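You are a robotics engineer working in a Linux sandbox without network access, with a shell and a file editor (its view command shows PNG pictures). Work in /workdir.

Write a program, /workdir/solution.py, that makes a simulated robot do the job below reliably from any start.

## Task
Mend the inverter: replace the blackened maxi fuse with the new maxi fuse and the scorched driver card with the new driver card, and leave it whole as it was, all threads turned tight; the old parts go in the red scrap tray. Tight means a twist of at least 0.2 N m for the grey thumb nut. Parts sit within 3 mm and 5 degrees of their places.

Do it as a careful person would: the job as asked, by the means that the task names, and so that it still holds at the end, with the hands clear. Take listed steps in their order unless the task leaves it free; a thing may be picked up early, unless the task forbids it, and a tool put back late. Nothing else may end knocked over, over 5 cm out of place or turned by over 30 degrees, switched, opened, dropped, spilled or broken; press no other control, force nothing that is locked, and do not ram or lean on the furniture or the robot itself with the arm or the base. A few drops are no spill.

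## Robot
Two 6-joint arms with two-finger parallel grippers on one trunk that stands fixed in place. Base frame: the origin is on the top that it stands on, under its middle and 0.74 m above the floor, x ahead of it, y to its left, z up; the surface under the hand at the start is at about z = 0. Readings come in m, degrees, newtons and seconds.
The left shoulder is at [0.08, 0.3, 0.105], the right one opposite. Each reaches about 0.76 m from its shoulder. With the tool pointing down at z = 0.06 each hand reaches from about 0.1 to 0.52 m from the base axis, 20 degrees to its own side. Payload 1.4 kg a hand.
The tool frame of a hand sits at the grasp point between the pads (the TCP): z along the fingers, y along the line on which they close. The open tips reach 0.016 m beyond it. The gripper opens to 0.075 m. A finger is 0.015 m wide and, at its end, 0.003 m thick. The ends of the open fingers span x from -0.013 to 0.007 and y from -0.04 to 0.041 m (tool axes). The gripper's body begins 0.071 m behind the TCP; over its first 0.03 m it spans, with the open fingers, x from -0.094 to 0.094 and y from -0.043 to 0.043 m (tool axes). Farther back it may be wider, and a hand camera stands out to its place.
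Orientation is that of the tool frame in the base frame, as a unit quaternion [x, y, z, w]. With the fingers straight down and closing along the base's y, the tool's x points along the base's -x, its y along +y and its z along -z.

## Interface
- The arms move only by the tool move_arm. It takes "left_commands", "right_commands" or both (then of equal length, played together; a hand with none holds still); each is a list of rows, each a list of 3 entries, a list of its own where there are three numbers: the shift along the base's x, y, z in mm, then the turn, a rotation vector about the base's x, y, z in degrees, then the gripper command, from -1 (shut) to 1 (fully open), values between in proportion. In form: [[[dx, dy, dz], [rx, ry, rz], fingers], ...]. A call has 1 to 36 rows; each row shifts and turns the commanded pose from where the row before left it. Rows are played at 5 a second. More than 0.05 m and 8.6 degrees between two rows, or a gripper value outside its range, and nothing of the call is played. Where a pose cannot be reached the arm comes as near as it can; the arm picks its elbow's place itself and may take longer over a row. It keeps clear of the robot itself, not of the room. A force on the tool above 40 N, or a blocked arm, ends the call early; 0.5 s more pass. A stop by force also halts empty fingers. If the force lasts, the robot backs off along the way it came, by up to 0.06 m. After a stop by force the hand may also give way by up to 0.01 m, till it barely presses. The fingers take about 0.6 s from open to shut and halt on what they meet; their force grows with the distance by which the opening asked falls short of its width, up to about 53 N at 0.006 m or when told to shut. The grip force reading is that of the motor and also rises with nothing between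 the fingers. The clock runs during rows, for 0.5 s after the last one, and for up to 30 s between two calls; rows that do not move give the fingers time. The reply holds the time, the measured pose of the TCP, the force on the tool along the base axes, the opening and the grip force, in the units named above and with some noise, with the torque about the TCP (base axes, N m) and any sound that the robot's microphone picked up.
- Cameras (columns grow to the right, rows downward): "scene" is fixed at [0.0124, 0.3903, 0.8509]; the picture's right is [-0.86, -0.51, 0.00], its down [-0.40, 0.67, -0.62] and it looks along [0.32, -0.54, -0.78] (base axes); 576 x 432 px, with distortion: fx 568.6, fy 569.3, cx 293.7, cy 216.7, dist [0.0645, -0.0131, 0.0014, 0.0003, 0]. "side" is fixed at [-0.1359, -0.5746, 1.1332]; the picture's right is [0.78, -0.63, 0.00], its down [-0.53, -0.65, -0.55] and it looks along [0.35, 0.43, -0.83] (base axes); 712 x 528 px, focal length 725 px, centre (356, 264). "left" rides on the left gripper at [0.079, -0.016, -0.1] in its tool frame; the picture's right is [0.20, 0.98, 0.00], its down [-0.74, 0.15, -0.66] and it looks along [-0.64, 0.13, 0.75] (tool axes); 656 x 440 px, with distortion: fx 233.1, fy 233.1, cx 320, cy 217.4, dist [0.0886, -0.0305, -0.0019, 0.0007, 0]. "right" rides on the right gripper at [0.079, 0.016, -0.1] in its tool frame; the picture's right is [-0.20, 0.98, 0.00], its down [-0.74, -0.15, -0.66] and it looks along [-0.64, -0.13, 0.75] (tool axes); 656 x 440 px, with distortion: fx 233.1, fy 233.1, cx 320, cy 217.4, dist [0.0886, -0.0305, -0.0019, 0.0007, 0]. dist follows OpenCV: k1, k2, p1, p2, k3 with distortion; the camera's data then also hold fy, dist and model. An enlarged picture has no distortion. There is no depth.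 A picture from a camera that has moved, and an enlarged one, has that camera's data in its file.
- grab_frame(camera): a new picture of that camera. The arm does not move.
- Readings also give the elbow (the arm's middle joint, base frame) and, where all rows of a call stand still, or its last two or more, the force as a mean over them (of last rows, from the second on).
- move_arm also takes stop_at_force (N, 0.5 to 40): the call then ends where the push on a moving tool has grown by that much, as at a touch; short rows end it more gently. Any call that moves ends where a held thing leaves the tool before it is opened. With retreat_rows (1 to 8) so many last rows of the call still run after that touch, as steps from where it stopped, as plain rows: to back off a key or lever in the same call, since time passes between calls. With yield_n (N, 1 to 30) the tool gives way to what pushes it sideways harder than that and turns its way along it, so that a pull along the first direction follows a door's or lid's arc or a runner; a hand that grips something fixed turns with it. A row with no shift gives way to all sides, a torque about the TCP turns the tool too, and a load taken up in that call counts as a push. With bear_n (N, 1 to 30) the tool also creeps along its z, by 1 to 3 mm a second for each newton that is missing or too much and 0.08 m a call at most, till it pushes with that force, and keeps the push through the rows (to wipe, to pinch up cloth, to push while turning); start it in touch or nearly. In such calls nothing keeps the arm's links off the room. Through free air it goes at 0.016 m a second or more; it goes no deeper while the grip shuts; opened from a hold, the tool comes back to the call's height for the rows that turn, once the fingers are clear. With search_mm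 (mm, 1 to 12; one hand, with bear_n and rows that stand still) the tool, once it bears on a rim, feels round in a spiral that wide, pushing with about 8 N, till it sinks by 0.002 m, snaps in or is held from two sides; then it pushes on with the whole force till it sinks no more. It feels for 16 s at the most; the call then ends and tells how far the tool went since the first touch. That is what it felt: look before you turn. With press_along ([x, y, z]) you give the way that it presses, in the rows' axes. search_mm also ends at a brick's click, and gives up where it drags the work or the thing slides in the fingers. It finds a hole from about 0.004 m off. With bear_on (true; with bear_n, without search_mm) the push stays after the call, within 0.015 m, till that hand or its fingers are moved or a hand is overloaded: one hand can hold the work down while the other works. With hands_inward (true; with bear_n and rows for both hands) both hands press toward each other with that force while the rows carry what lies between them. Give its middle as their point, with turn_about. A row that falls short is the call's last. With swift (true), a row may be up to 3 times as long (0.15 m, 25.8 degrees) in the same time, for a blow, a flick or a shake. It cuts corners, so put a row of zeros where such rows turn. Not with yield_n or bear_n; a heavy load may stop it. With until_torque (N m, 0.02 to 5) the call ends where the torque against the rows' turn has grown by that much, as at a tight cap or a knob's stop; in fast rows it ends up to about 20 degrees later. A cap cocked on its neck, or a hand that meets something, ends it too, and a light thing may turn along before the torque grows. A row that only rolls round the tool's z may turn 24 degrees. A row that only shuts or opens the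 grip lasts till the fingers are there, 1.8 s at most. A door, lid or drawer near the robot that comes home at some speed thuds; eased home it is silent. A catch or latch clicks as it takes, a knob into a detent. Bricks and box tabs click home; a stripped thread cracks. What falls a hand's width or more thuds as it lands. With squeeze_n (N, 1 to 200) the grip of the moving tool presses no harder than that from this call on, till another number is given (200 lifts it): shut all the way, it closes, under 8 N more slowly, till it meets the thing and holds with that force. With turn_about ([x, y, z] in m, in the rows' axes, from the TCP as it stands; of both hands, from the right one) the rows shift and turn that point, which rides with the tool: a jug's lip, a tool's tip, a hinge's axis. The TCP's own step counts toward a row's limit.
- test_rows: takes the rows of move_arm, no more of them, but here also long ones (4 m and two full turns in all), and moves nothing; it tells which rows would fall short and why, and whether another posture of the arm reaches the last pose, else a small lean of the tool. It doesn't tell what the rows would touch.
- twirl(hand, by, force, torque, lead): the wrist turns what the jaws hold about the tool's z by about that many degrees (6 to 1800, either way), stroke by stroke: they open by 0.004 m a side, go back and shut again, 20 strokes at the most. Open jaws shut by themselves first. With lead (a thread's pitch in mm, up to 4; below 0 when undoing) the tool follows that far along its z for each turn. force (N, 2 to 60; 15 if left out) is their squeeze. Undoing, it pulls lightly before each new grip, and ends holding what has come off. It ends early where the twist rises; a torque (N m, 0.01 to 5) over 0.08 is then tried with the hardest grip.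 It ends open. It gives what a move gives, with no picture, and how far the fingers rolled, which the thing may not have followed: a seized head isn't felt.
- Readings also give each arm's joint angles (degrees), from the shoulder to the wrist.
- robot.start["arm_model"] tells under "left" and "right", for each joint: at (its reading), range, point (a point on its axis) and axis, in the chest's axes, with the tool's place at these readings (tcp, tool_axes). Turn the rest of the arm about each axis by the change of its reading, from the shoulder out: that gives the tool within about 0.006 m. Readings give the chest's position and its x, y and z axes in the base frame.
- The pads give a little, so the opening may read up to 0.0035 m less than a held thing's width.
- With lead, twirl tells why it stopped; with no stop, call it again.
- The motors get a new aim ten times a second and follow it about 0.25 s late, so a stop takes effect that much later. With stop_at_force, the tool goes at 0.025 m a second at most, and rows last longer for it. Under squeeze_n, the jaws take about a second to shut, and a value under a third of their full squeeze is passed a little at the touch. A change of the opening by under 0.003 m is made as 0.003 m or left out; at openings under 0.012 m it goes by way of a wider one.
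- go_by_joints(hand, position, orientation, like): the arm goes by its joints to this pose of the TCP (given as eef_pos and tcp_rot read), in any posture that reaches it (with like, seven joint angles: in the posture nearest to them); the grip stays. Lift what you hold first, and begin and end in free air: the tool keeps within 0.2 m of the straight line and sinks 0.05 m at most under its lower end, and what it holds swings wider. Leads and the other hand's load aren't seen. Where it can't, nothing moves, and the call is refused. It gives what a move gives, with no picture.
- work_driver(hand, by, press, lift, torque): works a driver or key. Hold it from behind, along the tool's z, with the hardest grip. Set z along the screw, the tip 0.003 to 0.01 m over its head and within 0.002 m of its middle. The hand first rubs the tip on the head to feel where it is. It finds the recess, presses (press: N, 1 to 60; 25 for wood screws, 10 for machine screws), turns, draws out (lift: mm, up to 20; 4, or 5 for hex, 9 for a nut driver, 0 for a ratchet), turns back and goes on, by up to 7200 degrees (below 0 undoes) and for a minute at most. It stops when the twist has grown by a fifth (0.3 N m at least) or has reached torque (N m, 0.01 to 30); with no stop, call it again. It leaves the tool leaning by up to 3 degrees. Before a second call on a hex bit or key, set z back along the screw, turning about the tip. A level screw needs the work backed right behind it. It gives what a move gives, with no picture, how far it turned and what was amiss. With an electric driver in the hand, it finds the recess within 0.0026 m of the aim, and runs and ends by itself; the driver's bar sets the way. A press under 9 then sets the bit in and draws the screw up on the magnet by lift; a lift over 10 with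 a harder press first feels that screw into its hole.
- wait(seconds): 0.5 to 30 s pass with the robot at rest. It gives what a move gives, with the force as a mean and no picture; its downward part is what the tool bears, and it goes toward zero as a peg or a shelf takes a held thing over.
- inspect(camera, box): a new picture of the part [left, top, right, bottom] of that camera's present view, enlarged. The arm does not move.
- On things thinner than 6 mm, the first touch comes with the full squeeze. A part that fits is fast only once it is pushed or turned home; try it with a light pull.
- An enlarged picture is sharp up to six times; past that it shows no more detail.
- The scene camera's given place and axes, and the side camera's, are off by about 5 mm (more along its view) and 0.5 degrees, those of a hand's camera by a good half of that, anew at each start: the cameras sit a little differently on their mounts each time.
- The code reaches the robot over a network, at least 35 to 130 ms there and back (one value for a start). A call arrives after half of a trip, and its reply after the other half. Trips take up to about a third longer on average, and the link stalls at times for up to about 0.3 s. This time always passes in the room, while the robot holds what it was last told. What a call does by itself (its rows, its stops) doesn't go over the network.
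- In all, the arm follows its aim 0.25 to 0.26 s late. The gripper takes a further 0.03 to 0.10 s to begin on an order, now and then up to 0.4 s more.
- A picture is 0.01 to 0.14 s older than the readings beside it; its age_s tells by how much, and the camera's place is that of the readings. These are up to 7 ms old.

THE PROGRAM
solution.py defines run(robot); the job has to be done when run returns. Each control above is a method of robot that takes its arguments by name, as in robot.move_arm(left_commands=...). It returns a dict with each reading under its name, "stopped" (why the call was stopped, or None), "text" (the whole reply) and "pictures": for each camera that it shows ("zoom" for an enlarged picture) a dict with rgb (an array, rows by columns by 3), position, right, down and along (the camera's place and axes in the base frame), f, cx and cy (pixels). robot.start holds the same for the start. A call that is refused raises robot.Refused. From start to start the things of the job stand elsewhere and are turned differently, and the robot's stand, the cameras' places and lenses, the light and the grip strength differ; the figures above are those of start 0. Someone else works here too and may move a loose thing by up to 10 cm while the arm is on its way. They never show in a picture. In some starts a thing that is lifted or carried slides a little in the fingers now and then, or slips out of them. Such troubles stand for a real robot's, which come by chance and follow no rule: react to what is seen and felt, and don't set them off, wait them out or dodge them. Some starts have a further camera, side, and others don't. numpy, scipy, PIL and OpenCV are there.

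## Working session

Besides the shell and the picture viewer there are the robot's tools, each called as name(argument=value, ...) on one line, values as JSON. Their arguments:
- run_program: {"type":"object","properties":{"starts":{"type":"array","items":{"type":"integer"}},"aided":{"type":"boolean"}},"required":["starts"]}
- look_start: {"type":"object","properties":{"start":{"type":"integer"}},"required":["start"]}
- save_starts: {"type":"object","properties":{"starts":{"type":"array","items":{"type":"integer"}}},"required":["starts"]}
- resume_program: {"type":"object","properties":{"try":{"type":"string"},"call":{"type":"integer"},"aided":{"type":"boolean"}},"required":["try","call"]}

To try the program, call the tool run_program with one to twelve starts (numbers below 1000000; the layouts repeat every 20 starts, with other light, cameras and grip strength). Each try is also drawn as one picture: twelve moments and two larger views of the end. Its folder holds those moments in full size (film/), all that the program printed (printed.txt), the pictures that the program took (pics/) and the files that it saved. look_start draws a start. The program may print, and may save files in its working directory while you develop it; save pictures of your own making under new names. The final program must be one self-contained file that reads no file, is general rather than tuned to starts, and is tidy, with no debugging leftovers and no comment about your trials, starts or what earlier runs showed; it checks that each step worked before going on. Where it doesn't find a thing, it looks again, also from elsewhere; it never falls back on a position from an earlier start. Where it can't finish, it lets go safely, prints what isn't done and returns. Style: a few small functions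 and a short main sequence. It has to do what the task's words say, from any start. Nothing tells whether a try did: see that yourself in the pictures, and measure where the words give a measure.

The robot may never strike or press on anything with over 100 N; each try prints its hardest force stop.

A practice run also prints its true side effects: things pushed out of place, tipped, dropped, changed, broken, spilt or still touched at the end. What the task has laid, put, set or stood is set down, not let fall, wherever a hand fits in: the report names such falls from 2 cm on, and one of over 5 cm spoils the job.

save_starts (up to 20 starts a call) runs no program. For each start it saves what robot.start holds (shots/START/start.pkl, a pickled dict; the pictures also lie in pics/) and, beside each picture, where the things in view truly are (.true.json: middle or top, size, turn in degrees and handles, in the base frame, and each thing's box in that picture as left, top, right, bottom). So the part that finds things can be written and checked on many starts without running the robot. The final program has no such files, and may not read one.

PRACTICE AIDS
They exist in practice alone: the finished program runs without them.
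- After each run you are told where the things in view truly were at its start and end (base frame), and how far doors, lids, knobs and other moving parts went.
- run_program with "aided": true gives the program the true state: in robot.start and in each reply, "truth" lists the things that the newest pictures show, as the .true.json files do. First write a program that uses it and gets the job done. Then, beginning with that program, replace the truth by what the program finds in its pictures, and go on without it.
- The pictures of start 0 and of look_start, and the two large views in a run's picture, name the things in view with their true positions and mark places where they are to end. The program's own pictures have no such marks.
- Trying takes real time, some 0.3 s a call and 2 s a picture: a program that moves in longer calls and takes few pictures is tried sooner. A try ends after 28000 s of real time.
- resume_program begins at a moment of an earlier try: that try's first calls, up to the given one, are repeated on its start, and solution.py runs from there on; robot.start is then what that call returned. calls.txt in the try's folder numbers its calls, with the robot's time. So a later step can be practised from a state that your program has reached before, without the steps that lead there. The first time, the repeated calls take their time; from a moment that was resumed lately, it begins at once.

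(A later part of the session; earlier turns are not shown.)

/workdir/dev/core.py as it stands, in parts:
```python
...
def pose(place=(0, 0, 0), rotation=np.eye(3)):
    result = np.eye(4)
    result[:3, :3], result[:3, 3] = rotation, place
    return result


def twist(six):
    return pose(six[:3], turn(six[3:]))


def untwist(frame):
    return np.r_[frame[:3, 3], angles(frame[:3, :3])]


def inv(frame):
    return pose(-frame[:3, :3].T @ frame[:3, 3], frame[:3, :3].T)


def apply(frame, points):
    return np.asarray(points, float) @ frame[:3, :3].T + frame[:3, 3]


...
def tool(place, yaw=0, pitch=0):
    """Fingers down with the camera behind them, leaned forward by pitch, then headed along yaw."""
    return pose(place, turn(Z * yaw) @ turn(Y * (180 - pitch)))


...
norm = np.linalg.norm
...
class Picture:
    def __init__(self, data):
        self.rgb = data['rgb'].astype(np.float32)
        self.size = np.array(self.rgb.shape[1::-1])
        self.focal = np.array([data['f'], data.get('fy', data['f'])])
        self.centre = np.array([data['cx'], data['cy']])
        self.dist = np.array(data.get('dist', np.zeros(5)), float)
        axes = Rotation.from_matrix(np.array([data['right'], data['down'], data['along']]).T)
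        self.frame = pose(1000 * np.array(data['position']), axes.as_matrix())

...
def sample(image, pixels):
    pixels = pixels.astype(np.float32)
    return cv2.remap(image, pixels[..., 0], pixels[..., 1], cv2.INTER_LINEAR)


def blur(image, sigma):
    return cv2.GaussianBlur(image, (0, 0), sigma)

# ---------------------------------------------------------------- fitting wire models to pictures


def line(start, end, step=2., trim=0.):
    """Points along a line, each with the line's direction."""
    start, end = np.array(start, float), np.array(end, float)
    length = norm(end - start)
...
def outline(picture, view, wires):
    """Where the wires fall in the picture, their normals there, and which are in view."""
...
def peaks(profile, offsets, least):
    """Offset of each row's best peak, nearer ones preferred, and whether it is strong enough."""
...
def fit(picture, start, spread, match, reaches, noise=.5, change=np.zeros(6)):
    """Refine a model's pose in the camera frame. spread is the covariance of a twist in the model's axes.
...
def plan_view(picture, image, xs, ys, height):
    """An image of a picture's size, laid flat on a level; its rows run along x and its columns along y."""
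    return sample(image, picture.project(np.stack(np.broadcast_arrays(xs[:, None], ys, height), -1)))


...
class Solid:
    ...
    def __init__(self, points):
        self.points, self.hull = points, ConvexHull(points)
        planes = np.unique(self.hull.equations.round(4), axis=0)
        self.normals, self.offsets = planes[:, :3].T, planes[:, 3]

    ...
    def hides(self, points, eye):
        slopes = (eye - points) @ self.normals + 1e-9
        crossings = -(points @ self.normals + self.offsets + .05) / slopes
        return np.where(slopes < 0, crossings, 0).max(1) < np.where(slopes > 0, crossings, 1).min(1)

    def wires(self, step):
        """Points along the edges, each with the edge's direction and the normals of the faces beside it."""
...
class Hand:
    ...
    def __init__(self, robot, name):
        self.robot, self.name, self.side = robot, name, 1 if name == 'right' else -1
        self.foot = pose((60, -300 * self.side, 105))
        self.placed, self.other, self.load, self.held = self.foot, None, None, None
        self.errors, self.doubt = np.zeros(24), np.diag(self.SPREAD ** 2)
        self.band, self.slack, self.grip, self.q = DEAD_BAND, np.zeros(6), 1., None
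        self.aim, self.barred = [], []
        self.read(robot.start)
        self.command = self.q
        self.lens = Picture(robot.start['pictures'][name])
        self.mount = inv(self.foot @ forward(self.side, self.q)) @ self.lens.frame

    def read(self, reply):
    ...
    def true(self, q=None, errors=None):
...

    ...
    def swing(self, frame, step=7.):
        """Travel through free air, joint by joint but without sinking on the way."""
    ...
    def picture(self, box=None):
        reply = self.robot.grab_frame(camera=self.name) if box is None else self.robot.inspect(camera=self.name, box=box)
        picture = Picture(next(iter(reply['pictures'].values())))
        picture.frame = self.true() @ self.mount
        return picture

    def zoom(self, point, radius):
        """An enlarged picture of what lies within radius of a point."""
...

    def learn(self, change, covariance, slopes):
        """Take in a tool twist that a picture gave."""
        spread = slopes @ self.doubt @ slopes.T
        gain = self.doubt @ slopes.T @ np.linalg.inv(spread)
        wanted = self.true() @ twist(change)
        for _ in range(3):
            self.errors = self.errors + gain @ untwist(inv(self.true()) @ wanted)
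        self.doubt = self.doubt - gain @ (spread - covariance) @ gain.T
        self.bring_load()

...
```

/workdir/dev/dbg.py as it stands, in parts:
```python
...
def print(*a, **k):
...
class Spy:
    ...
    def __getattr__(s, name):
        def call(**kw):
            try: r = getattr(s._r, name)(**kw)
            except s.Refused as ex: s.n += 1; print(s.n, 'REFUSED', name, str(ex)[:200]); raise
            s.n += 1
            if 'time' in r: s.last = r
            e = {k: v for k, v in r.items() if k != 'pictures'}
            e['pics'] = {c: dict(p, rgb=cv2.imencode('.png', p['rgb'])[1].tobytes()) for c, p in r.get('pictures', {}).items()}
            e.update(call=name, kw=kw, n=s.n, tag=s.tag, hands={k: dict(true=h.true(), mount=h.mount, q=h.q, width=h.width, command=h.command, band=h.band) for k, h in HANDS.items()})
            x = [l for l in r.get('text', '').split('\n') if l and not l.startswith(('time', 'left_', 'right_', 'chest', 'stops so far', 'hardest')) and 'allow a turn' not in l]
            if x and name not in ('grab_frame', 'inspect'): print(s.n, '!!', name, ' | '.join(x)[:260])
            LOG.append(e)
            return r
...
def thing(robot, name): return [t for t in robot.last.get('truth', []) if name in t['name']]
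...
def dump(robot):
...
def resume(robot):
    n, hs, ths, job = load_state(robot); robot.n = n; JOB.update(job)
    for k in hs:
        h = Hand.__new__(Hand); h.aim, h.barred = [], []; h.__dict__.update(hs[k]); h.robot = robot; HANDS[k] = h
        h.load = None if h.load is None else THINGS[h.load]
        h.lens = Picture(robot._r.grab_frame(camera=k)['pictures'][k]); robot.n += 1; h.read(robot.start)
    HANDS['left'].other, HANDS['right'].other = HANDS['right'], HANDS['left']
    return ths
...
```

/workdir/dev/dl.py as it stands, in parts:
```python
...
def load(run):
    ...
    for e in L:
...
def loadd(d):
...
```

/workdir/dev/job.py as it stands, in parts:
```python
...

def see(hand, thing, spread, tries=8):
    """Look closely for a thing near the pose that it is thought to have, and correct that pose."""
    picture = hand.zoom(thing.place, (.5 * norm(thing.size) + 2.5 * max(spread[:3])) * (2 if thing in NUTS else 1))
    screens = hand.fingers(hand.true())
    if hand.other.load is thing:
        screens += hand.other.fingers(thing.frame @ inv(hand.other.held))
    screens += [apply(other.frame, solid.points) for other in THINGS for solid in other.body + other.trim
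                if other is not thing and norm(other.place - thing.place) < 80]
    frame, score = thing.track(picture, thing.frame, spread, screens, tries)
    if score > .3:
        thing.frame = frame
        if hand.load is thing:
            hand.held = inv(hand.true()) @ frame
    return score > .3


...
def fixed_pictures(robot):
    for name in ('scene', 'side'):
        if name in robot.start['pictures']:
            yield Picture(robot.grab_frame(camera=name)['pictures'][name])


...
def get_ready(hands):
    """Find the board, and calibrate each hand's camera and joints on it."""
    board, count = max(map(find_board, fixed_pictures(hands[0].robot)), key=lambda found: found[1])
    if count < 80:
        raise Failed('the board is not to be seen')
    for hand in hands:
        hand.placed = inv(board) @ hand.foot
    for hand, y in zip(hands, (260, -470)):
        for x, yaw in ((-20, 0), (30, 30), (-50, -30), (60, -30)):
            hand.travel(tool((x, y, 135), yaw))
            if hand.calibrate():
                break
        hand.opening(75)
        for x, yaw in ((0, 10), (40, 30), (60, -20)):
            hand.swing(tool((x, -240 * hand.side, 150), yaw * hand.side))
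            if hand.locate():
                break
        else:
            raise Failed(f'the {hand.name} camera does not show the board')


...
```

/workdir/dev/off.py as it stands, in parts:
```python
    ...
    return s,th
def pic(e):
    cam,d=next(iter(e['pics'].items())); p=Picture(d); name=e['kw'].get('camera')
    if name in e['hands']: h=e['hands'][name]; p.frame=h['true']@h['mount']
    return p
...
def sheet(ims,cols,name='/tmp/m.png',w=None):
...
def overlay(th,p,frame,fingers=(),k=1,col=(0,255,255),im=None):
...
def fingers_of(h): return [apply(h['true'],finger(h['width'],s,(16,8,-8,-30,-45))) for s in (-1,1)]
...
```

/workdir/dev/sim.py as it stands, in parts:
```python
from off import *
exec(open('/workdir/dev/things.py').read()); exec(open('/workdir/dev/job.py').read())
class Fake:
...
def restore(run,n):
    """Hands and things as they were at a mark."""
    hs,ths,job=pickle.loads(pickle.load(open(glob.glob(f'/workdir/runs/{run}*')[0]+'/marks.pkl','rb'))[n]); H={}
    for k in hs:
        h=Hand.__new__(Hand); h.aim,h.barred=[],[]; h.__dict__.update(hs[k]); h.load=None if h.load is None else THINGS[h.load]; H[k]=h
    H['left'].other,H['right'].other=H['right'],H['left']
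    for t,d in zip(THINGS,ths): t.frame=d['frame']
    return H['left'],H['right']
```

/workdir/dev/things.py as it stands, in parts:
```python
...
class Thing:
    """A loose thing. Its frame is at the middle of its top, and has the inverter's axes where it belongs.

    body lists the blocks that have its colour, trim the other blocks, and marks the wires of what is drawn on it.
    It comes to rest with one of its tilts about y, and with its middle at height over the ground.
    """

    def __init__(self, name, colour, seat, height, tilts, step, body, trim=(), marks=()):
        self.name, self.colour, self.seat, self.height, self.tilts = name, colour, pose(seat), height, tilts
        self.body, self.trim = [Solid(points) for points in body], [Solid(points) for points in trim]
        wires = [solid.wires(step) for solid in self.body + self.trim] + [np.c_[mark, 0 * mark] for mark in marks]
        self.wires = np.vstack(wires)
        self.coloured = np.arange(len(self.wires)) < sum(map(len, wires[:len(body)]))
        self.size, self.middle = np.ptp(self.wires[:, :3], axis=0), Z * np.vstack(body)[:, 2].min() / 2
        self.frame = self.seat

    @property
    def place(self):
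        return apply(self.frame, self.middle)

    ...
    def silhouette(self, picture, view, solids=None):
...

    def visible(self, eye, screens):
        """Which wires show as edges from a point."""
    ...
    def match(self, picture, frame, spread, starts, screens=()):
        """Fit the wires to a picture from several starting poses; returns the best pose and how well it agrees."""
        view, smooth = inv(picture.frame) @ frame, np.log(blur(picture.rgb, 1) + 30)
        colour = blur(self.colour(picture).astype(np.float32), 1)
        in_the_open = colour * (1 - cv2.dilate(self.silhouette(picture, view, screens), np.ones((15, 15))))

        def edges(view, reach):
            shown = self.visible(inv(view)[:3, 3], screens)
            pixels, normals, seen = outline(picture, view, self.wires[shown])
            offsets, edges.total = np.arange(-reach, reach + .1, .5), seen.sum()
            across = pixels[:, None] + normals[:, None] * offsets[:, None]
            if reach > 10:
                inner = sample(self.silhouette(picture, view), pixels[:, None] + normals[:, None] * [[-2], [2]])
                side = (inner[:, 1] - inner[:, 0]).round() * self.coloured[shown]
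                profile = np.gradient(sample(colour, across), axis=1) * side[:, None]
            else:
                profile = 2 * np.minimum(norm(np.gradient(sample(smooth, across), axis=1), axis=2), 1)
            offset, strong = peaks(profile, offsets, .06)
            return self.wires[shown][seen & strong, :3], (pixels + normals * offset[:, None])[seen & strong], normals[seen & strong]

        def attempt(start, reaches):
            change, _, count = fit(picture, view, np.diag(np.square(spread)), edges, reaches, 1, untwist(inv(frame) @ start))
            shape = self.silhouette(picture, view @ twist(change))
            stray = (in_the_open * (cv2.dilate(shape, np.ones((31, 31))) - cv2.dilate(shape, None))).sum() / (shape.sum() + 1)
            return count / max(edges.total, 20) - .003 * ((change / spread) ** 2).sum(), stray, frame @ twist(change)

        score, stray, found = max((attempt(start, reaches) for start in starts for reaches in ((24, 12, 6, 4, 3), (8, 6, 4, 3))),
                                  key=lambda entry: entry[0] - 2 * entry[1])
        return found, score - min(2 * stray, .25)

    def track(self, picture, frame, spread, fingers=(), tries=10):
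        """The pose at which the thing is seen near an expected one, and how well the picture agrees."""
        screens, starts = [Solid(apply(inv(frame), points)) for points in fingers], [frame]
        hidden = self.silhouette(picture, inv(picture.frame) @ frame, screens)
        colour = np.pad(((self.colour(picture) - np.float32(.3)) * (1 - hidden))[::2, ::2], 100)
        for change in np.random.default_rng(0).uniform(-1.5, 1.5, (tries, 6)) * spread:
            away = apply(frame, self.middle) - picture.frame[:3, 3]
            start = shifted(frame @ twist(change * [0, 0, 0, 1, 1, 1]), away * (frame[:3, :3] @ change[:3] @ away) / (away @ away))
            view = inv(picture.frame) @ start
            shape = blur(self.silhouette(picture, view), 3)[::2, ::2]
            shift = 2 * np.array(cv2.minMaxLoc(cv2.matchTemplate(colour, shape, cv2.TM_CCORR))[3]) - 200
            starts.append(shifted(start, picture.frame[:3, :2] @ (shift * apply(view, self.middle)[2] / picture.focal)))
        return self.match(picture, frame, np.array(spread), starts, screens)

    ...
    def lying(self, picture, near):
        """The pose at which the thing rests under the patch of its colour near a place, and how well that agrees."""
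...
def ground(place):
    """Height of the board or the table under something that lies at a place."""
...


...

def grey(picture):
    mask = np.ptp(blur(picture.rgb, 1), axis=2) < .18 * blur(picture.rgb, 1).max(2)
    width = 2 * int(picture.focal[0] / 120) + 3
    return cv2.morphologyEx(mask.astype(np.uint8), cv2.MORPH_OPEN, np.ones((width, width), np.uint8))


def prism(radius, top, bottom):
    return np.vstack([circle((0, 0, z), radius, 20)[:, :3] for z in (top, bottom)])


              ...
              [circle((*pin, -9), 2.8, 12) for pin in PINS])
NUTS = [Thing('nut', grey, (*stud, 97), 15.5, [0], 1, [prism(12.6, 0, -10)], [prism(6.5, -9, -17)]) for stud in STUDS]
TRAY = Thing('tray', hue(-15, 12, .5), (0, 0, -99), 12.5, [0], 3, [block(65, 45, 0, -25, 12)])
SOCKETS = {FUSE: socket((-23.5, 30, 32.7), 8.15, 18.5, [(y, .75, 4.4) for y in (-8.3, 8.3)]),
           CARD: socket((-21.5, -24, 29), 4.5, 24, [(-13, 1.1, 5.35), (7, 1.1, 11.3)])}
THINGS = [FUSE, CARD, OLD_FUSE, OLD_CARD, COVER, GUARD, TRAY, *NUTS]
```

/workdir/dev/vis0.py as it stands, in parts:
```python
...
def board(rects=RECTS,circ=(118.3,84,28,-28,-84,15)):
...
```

```bash
cd /workdir && export PYTHONPATH=$PYTHONPATH:/workdir/dev && python3 - <<'EOF'
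import re
p='dev/core.py'; s=open(p).read()
s=s.replace("""    def __init__(self, data):
        self.rgb = data['rgb'].astype(np.float32)
""","""    def __init__(self, data, gains=1):
        self.rgb = np.float32(data['rgb'] * gains)
""")
s=s.replace('''def blur(image, sigma):
    return cv2.GaussianBlur(image, (0, 0), sigma)
''','''def blur(image, sigma):
    return cv2.GaussianBlur(image, (0, 0), sigma)


def white_balance(colours, usual):
    """Gains that give the middling one of some colours its usual tint."""
    colours = np.reshape(colours, (-1, 3)) + 1.
    return usual / np.median(colours / colours[:, 1:2], 0)
''')
s=s.replace("""        self.aim, self.barred = [], []
        self.read(robot.start)""","""        self.aim, self.barred, self.gains = [], [], np.ones(3)
        self.read(robot.start)""")
s=s.replace("picture = Picture(next(iter(reply['pictures'].values())))","picture = Picture(next(iter(reply['pictures'].values())), self.gains)")
s=s.replace('''    def learn(self, change''','''    def balance(self):
        """Take the camera's colour cast from the board."""
        picture = self.picture()
        colours = plan_view(picture, picture.rgb, np.arange(-100, 200, 6), np.arange(-370, 371, 6), 8)
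        red, green, blue = colours.transpose(2, 0, 1)
        self.gains = self.gains * white_balance(colours[(.62 * blue < red) & (red < .97 * blue) & (green > 40)], (.8, 1, 1.1))

    def learn(self, change''')
open(p,'w').write(s)
p='dev/job.py'; s=open(p).read()
s=s.replace("""            yield Picture(robot.grab_frame(camera=name)['pictures'][name])""","""            data = robot.grab_frame(camera=name)['pictures'][name]
            yield Picture(data, white_balance(data['rgb'], (1.015, 1, .95)))""")
s=s.replace("""            hand.swing(tool((x, -240 * hand.side, 150), yaw * hand.side))
""","""            hand.swing(tool((x, -240 * hand.side, 150), yaw * hand.side))
            hand.balance()
""")
open(p,'w').write(s)
p='dev/off.py'; s=open(p).read()
s=s.replace("def pic(e):\n    cam,d=next(iter(e['pics'].items())); p=Picture(d); name=e['kw'].get('camera')","def pic(e,gains=None):\n    cam,d=next(iter(e['pics'].items())); name=e['kw'].get('camera'); p=Picture(d,gains[name] if gains else e['hands'].get(name,{}).get('gains',1))")
s+='''def gains_of(L):
    g={}
    for cam in ('left','right'):
        p=pic([e for e in L if e['call']=='grab_frame' and e['kw']['camera']==cam][0],{cam:1})
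        c=plan_view(p,p.rgb,np.arange(-100,200,6),np.arange(-370,371,6),8); r,gr,b=c.transpose(2,0,1); g[cam]=white_balance(c[(.62*b<r)&(r<.97*b)&(gr>40)],(.8,1,1.1))
    return g
'''
open(p,'w').write(s)
p='dev/dbg.py'; s=open(p).read()
s=s.replace("command=h.command, band=h.band)","command=h.command, band=h.band, gains=h.gains)")
s=s.replace("h.aim, h.barred = [], [];","h.aim, h.barred, h.gains = [], [], np.ones(3);")
open(p,'w').write(s)
EOF
cat > /tmp/c.py <<'EOF'
from sim import *
ims=[]
for run,want in (('029_start42',(762,767,783,1095)),('029_start40',(774,109)),('029_start50',(798,1060)),('029_start49',(114,))):
  L=loadd(run); g=gains_of(L); print(g)
  for e in L:
    if e['call']=='inspect' and 'seen' in e and any(abs(e['n']-w)<=1 for w in want):
        p=pic(e,g); c=blur(p.rgb,1)+1; v=np.log(c[...,0]/c[...,2])
        ims+= [np.clip(p.rgb,0,255).astype(np.uint8), cv2.applyColorMap(np.uint8(np.clip((v+.4)/.8,0,1)*255),cv2.COLORMAP_JET)[...,::-1]]
sheet(ims[:20],4,w=380)
EOF
python3 /tmp/c.py
```

```text
{'left': array([0.99, 1.  , 1.  ]), 'right': array([0.97, 1.  , 0.98])}
{'left': array([0.95, 1.  , 1.06]), 'right': array([0.96, 1.  , 1.05])}
{'left': array([0.97, 1.  , 1.05]), 'right': array([0.95, 1.  , 1.08])}
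{'left': array([0.98, 1.  , 0.98]), 'right': array([1.01, 1.  , 0.97])}
```

View /tmp/m.png

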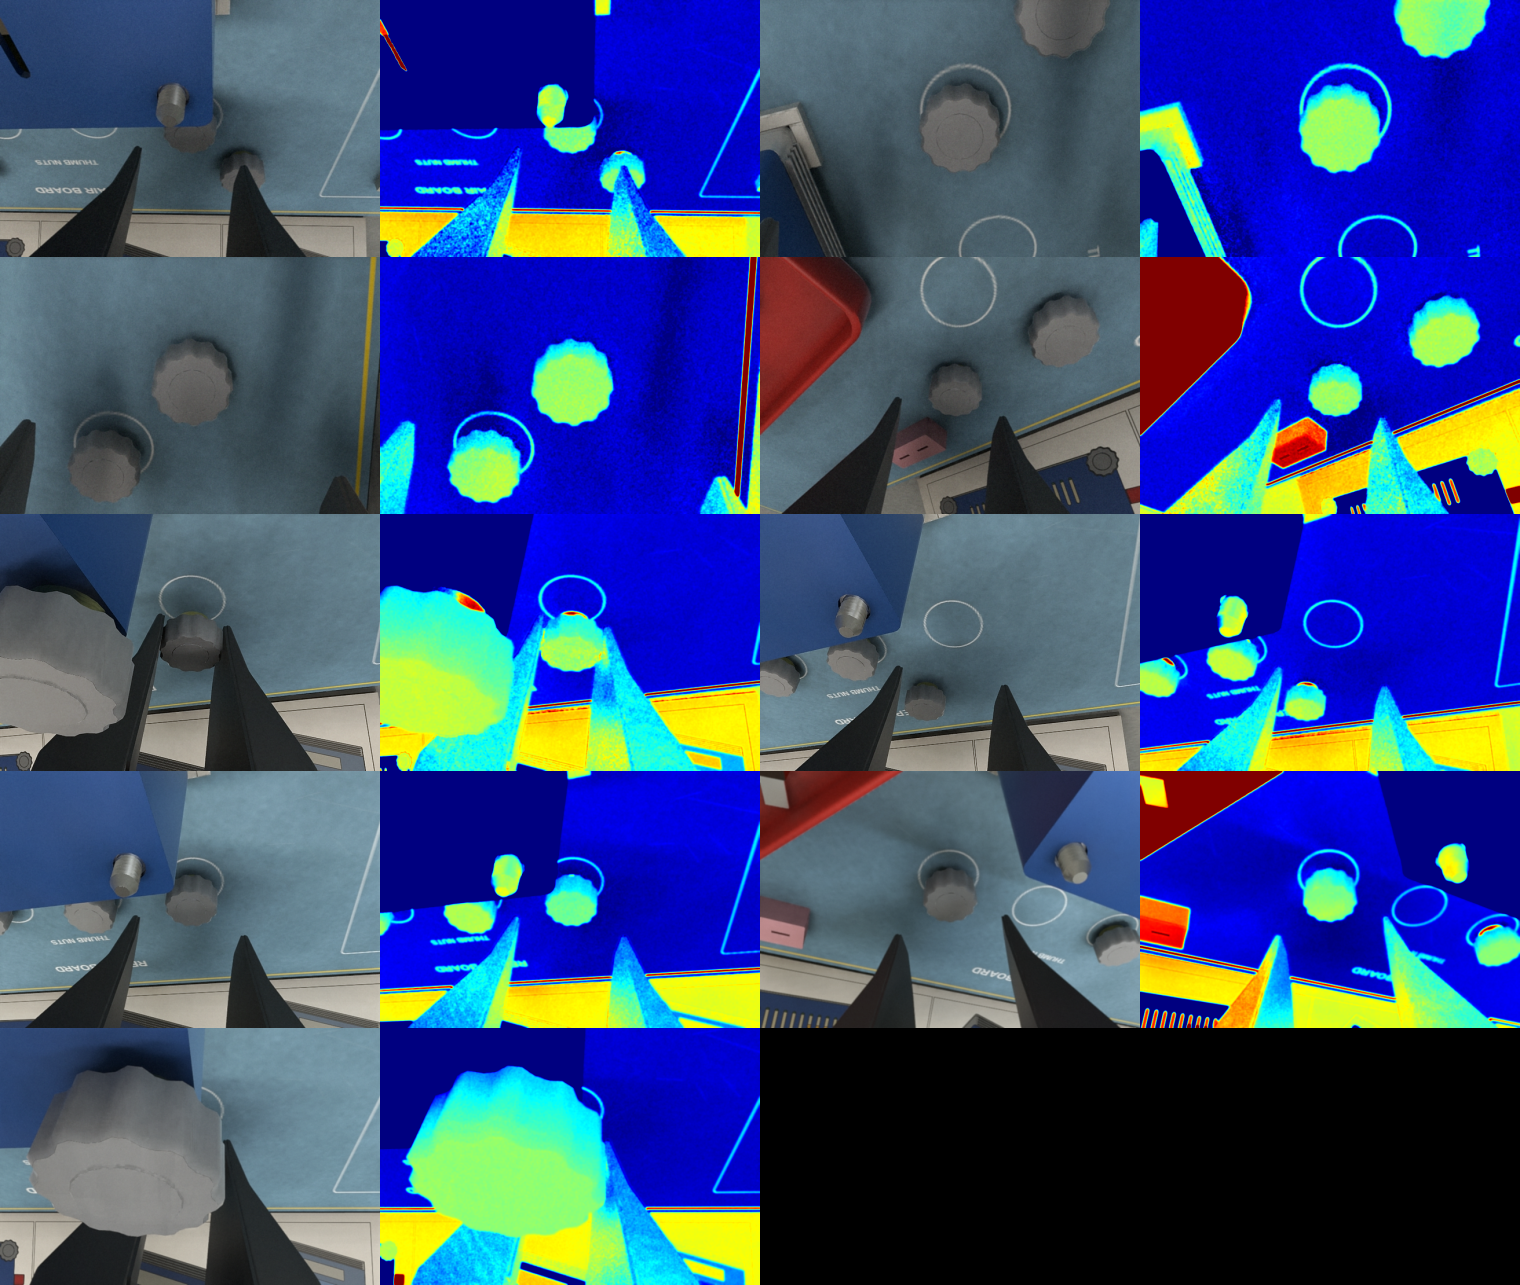

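```bash
cd /workdir && export PYTHONPATH=$PYTHONPATH:/workdir/dev && python3 - <<'EOF'
p='dev/things.py'; s=open(p).read()
s=s.replace('''    It comes to rest with one of its tilts about y, and with its middle at height over the ground.
    """

    def __init__(self, name, colour, seat, height, tilts, step, body, trim=(), marks=()):
        self.name, self.colour, self.seat, self.height, self.tilts = name, colour, pose(seat), height, tilts
''','''    It comes to rest with one of its tilts about y, and with its middle at height over the ground.
    A knurled thing departs from its blocks by that many mm, and is told by the outline of its colour alone.
    """

    def __init__(self, name, colour, seat, height, tilts, step, body, trim=(), marks=(), knurl=0.):
        self.name, self.colour, self.seat, self.height, self.tilts = name, colour, pose(seat), height, tilts
        self.knurl, self.lost = knurl, False
''')
old=s[s.index("        in_the_open = colour"):s.index("    def track(self")]
new='''        in_the_open = 1 - cv2.dilate(self.silhouette(picture, view, screens), np.ones((15, 15)))
        noise = max(1, self.knurl * picture.focal[0] / view[2, 3])

        def edges(view, reach):
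            shown = self.visible(inv(view)[:3, 3], screens)
            pixels, normals, seen = outline(picture, view, self.wires[shown])
            offsets = np.arange(-reach, reach + .1, .5)
            across = pixels[:, None] + normals[:, None] * offsets[:, None]
            if reach > 10 or self.knurl:
                inner = sample(self.silhouette(picture, view), pixels[:, None] + normals[:, None] * [[-2], [2]])
                side = (inner[:, 1] - inner[:, 0]).round() * self.coloured[shown]
                profile, seen = np.gradient(sample(colour, across), axis=1) * side[:, None], seen & (side != 0)
            else:
                profile = 2 * np.minimum(norm(np.gradient(sample(smooth, across), axis=1), axis=2), 1)
            (offset, strong), edges.total = peaks(profile, offsets, .06), seen.sum()
            return self.wires[shown][seen & strong, :3], (pixels + normals * offset[:, None])[seen & strong], normals[seen & strong]

        def attempt(start, reaches):
            change, _, count = fit(picture, view, np.diag(np.square(spread)), edges, np.maximum(reaches, round(3 * noise)), noise,
                                   untwist(inv(frame) @ start))
            shape = self.silhouette(picture, view @ twist(change))
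            stray = (colour * in_the_open * (cv2.dilate(shape, np.ones((31, 31))) - cv2.dilate(shape, None))).sum() / (shape.sum() + 1)
            self.fill = fill = ((colour * in_the_open * shape).sum() + 30) / ((in_the_open * shape).sum() + 30)
            return count / max(edges.total, 20) * min(1, fill / .5) - .003 * ((change / spread) ** 2).sum(), stray, frame @ twist(change), fill

        score, stray, found, self.fill = max((attempt(start, reaches) for start in starts for reaches in ((24, 12, 6, 4, 3), (8, 6, 4, 3))),
                                  key=lambda entry: entry[0] - 2 * entry[1])
        return found, score - min(2 * stray, .25)

'''
s=s.replace(old,new)
old=s[s.index("def grey(picture)"):s.index("def prism(")]
s=s.replace(old,'''def grey(picture):
    red, green, blue = blur(picture.rgb, 1).transpose(2, 0, 1) + 1
    mask = (red > .82 * blue) & (red < 1.15 * blue) & (red > .85 * green)
    return cv2.morphologyEx(mask.astype(np.uint8), cv2.MORPH_OPEN, cv2.getStructuringElement(cv2.MORPH_ELLIPSE, (2 * int(picture.focal[0] / 110) + 1,) * 2))


''')
s=s.replace("[prism(12.6, 0, -10)], [prism(6.5, -9, -17)]) for stud","[prism(12.6, 0, -10)], [prism(6.5, -9, -17)], knurl=.6) for stud")
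open(p,'w').write(s)
EOF
cat > dev/replay.py <<'EOF'
from sim import *
import bisect,time
# usage: replay.py name RUN... : redo the logged sightings of a thing with the present code
np.set_printoptions(precision=1,suppress=True,linewidth=200); ims=[]; ALL=THINGS+list(SOCKETS.values())
for run in sys.argv[2:]:
    L=loadd(run); g=gains_of(L) if 'gains' not in L[5]['hands']['left'] else None; M=pickle.load(open(glob.glob(f'/workdir/runs/{run}*')[0]+'/marks.pkl','rb')); ks=sorted(M); o=pickle.loads(M[ks[-1]])[2]['origin']
    for e in L:
        if e.get('truth'): tr=e['truth']
        if 'seen' not in e or sys.argv[1] not in ALL[e['seen'][0]].name: continue
        hs=restore(run,ks[bisect.bisect(ks,e['n'])-1]); th=ALL[e['seen'][0]]; p=pic(e,g); p.frame=e['seen'][2]; h=e['hands'][e['kw']['camera']]; f=e['seen'][4]; t0=time.time()
        if np.ndim(f)==2: th.frame=f; fr,sc=th.track(p,f,[5,5,5,3,3,3],fingers_of(h)+screens(th,p.frame[:3,3]),8)
        else: fr,sc=th.lying(p,f)
        c=[1000*np.array(t.get('centre',t.get('top')))-o for t in tr if th.name.split()[-1] in t['name']]; m=apply(fr,th.middle); d=min([m-x for x in c] or [np.ones(3)*99],key=norm)
        print(run[-2:],e['n'],'track' if np.ndim(f)==2 else 'lying','old %.2f new %.2f fill %.2f'%(e['seen'][3],sc,th.fill),'err',d,'moved',m-apply(e['seen'][1],th.middle),'%.1fs'%(time.time()-t0))
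        im=overlay(th,p,fr,fingers_of(h)); cv2.putText(im,f"{run[-2:]} {e['n']} {sc:.2f}",(5,30),0,1,(255,255,0),2); ims.append(im)
pickle.dump(ims,open('/tmp/ims.pkl','wb'))
EOF
python3 - <<'EOF'
p='/workdir/dev/job.py'; s=open(p).read()
old=s[s.index("def see(hand"):s.index("    if score > .3:\n        thing.frame = frame")]
new='''def screens(thing, eye):
    """The blocks of other things that lie next to a thing or hide some of it."""
    points = apply(thing.frame, thing.wires[::5, :3])
    return [apply(other.frame, solid.points) for other in THINGS if other is not thing and not other.lost
            for solid in other.body + other.trim if norm(other.place - thing.place) < 80
            or solid.hides(apply(inv(other.frame), points), apply(inv(other.frame), eye)).any()]


def see(hand, thing, spread, tries=8):
    """Look closely for a thing near the pose that it is thought to have, and correct that pose."""
    picture = hand.zoom(thing.place, (.5 * norm(thing.size) + 2.5 * max(spread[:3])) * (2 if thing in NUTS else 1))
    fingers = hand.fingers(hand.true())
    if hand.other.load is thing:
        fingers += hand.other.fingers(thing.frame @ inv(hand.other.held))
    frame, score = thing.track(picture, thing.frame, spread, fingers + screens(thing, picture.frame[:3, 3]), tries)
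'''
s=s.replace(old,new); open(p,'w').write(s)
EOF
python3 dev/replay.py nut 029_start42 029_start40 | cut -c1-120 | awk 'NR<=75'
```

```text
Traceback (most recent call last):
  File "/workdir/dev/replay.py", line 11, in <module>
    if np.ndim(f)==2: th.frame=f; fr,sc=th.track(p,f,[5,5,5,3,3,3],fingers_of(h)+screens(th,p.frame[:3,3]),8)
                                        ~~~~~~~~^^^^^^^^^^^^^^^^^^^^^^^^^^^^^^^^^^^^^^^^^^^^^^^^^^^^^^^^^^^^^
  File "<string>", line 97, in track
  File "<string>", line 81, in match
  File "<string>", line 81, in <genexpr>
  File "<string>", line 74, in attempt
  File "/workdir/dev/core.py", line 211, in fit
    points, found, normals = match(start @ twist(change), reach)
                             ~~~~~^^^^^^^^^^^^^^^^^^^^^^^^^^^^^^
  File "<string>", line 65, in edges
  File "/workdir/dev/core.py", line 148, in sample
    return cv2.remap(image, pixels[..., 0], pixels[..., 1], cv2.INTER_LINEAR)
           ~~~~~~~~~^^^^^^^^^^^^^^^^^^^^^^^^^^^^^^^^^^^^^^^^^^^^^^^^^^^^^^^^^
cv2.error: OpenCV(4.12.0) /io/opencv/modules/imgproc/src/imgwarp.cpp:1703: error: (-215:Assertion failed) !_map1.empty() in function 'remap'
```

```bash
cd /workdir && export PYTHONPATH=$PYTHONPATH:/workdir/dev && python3 - <<'EOF'
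p='/workdir/dev/core.py'; s=open(p).read()
s=s.replace("""    pixels = pixels.astype(np.float32)
    return cv2.remap(image, pixels[..., 0], pixels[..., 1], cv2.INTER_LINEAR)""","""    if not pixels.size:
        return np.zeros(pixels.shape[:2] + image.shape[2:])
    return cv2.remap(image, np.float32(pixels), None, cv2.INTER_LINEAR)""")
open(p,'w').write(s)
EOF
python3 dev/replay.py nut 029_start42 029_start40 | cut -c1-120 | awk 'NR<=75'
```

```text
42 113 track old -0.22 new 0.00 fill 1.00 err [-1.4  0.7  3. ] moved [ 0.1 -0.6  0.1] 0.3s
42 182 track old 0.40 new 0.55 fill 0.96 err [1.3 0.4 2.1] moved [ 2.2 -0.1 -1.6] 0.3s
42 248 track old 0.64 new 0.78 fill 0.98 err [ 2.2 -3.1  4.6] moved [ 3.3 -1.7 -2.9] 0.3s
42 347 track old 0.61 new 0.80 fill 0.98 err [ 2.5 -0.6  3.9] moved [ 3.2 -1.1 -3. ] 0.3s
42 762 track old 0.07 new 0.84 fill 0.95 err [-1.5  0.7  3.8] moved [ 0.2 -0.3 -0.3] 0.3s
42 767 lying old 0.36 new 1.00 fill 0.95 err [0.8 1.2 6.5] moved [ 0.  -0.5  0. ] 0.2s
42 773 lying old 0.43 new 0.93 fill 0.96 err [-2.   0.1  6.5] moved [-0.5 -0.   0. ] 0.1s
42 778 lying old 0.39 new 0.99 fill 0.95 err [0.7 1.3 6.5] moved [-0.4 -0.3  0. ] 0.1s
42 783 lying old 0.30 new 0.99 fill 0.96 err [0.8 1.8 6.5] moved [-0.   0.3  0. ] 0.1s
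42 788 lying old 0.16 new 0.00 fill 0.11 err [-70.9  27.    6.5] moved [ 0.1 -0.9  0. ] 0.1s
42 793 lying old 0.13 new 0.00 fill 0.15 err [-69.5  19.1   6.5] moved [-0.5 -0.1  0. ] 0.1s
42 797 lying old 0.17 new 0.41 fill 0.46 err [-174.3    6.6    6.5] moved [2.4 1.3 0. ] 0.2s
42 801 lying old -0.12 new -0.07 fill 0.65 err [ -13.3 -139.1    6.5] moved [1.4 3.9 0. ] 0.2s
42 806 lying old 0.05 new 0.08 fill 0.50 err [ -52.8 -163.5    6.5] moved [1.2 0.2 0. ] 0.2s
42 811 lying old 0.23 new 0.17 fill 0.57 err [ -65.1 -118.1    6.5] moved [0.2 0.3 0. ] 0.2s
42 816 lying old -0.03 new -0.07 fill 0.20 err [-92.8 -43.2   6.5] moved [ 0.3 -0.3  0. ] 0.2s
42 821 lying old -0.12 new -0.03 fill 0.99 err [-95.9 -73.5   6.5] moved [0.2 0.  0. ] 0.2s
42 825 lying old -0.11 new -0.10 fill 0.90 err [-89.3 -77.7   6.5] moved [-0.8 -0.6  0. ] 0.2s
42 828 lying old 0.07 new 0.00 fill 0.13 err [-97.6  21.8   6.5] moved [8.6 1.1 0. ] 0.2s
42 833 lying old -0.02 new 0.18 fill 0.57 err [-204.7 -213.1    6.5] moved [-2.2  0.8  0. ] 0.2s
42 838 lying old 0.02 new -0.11 fill 0.94 err [-192.5 -280.7    3.3] moved [-0.4 -1.  -0.3] 0.2s
42 843 lying old 0.11 new 0.04 fill 0.23 err [-181.4 -241.3    6.5] moved [-0.6  2.9  0. ] 0.1s
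42 854 track old 0.05 new 0.86 fill 0.95 err [-2.   0.7  4.2] moved [ 1.8 -0.2 -1.2] 0.4s
42 859 lying old 0.37 new 0.99 fill 0.95 err [0.6 1.4 6.5] moved [-0.6 -0.2  0. ] 0.2s
42 865 lying old 0.61 new 0.99 fill 0.96 err [-1.9  0.1  6.5] moved [8.9 1.  0. ] 0.2s
42 870 lying old 0.48 new 0.82 fill 0.96 err [-2.   0.1  6.5] moved [1.3 0.8 0. ] 0.2s
42 875 track old 0.09 new 0.93 fill 0.96 err [-1.5  0.8  3.7] moved [ 1.7 -0.2 -1.8] 0.3s
42 880 lying old 0.44 new 0.99 fill 0.95 err [0.6 1.4 6.5] moved [-0.4  0.2  0. ] 0.2s
42 885 track old 0.28 new 0.63 fill 0.97 err [-2.2  0.1  4.3] moved [-4.9 -1.4  2.5] 0.3s
42 890 lying old 0.45 new 0.99 fill 0.95 err [0.8 1.4 6.5] moved [-0.3 -0.1  0. ] 0.2s
42 895 track old 0.19 new 0.71 fill 0.97 err [-2.   0.2  4.2] moved [-6.1 -1.3  4.5] 0.3s
42 900 lying old 0.43 new 0.99 fill 0.95 err [0.7 1.3 6.5] moved [-0.3 -0.   0. ] 0.1s
42 907 track old 0.31 new 0.73 fill 0.97 err [-2.2  0.2  4.5] moved [ 1.9  0.3 -1.7] 0.3s
42 917 track old 0.70 new 0.77 fill 0.97 err [2.  0.2 1.2] moved [ 4.4 -1.6 -4.1] 0.3s
42 996 track old 0.37 new 0.94 fill 0.95 err [2.  0.6 0.8] moved [ 2.7  0.2 -2.1] 0.4s
42 1005 track old 0.38 new 0.29 fill 0.97 err [ 2.8 -0.2  1. ] moved [ 3.6 -0.7 -3.4] 0.3s
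42 1095 track old 0.53 new 0.99 fill 0.95 err [1.8 0.6 6.3] moved [-0.6  0.2  0.6] 0.3s
42 1109 track old 0.58 new 0.80 fill 0.98 err [0.5 1.1 4.7] moved [ 2.4 -1.3 -2. ] 0.3s
42 1206 track old 0.37 new 0.98 fill 0.96 err [ 0.3 -0.9  5.2] moved [ 2.2 -1.6 -2.8] 0.3s
42 1216 track old 0.66 new 0.95 fill 0.98 err [ 2.3 -0.7  0.6] moved [ 2.9 -2.6 -3.8] 0.3s
40 108 track old 0.58 new 0.72 fill 0.98 err [0.7 0.7 2.9] moved [ 1.  -0.4  0. ] 0.3s
40 209 track old 0.41 new 0.63 fill 0.99 err [ 0.7 -0.3  3. ] moved [-2.3  1.3  1.5] 0.3s
40 280 track old 0.55 new 0.56 fill 0.76 err [-0.5  0.8  1.6] moved [ 2.   1.7 -2.1] 0.3s
40 378 track old 0.64 new 0.40 fill 0.58 err [2.7 1.5 0.9] moved [ 2.7  1.7 -2.9] 0.4s
40 774 track old 0.32 new 0.00 fill 0.00 err [ 0.7 56.2  3. ] moved [ 3.6 -1.4  2.3] 0.3s
40 787 track old 0.41 new 0.00 fill 0.00 err [-2.9 57.7  0.7] moved [ 4.3 -2.  -5.8] 0.3s
40 800 track old 0.45 new 0.10 fill 0.59 err [-36.9  22.1  35.4] moved [ 18.9 -15.3  26.4] 0.3s
40 814 track old 0.45 new 0.00 fill 0.00 err [-8.7 60.4  9. ] moved [ 0.3 -0.1  0.2] 0.3s
```

```bash
cd /workdir && export PYTHONPATH=$PYTHONPATH:/workdir/dev && sed -i "s/(\*stud, 97), 15.5, \[0\], 1, \[prism(12.6, 0, -10)\]/(*stud, 97), 12, [0], 1, [prism(12.6, 0, -10)]/" dev/things.py && for v in "12.6, 0, -10" "12.3, 0, -9.5" "12.6, -.5, -9"; do sed -i -E "s/\[prism\(12\.[0-9]+, [-.0-9]+, -[0-9.]+\)\], \[prism/[prism($v)], [prism/" dev/things.py; echo "== $v"; python3 dev/replay.py nut 029_start42 029_start40 029_start43 029_start48 029_start50 | python3 -c "
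import sys,re,numpy as np
np.set_printoptions(precision=2,suppress=True)
R=[(l.split()[2],float(l.split()[6]),np.array(re.search(r'err \[(.*?)\]',l)[1].split(),float)) for l in sys.stdin]
for k in ('track','lying'):
    e=np.array([r[2] for r in R if r[0]==k and r[1]>.5 and np.linalg.norm(r[2])<10]); print(k,len(e),e.mean(0),e.std(0),np.mean([r[1] for r in R if r[0]==k and np.linalg.norm(r[2])<10]))
"; done; python3 dev/replay.py nut 029_start42 029_start50 >/dev/null; python3 - <<'EOF'
import sys; sys.path.insert(0,'/workdir/dev')
from off import *
ims=pickle.load(open('/tmp/ims.pkl','rb')); sheet([ims[k][100:340,200:460] for k in (1,2,3,33,34,35,36,37,38,39,40,41,42,43,44)],5,w=300)
EOF
```

```text
== 12.6, 0, -10
track 36 [0.14 0.07 3.66] [1.41 0.91 1.46] 0.7136585365853658
lying 25 [ 0.19 -0.03  3.  ] [0.49 0.83 0.  ] 0.9708
== 12.3, 0, -9.5
track 31 [-1.95  0.42  6.03] [1.45 1.18 1.54] 0.7012195121951219
lying 25 [ 0.16 -0.04  3.  ] [0.5  0.81 0.  ] 0.9703999999999999
== 12.6, -.5, -9
track 35 [-1.27  0.37  5.61] [1.07 1.07 1.41] 0.7134146341463414
lying 25 [ 0.17 -0.03  3.  ] [0.52 0.83 0.  ] 0.9732
```

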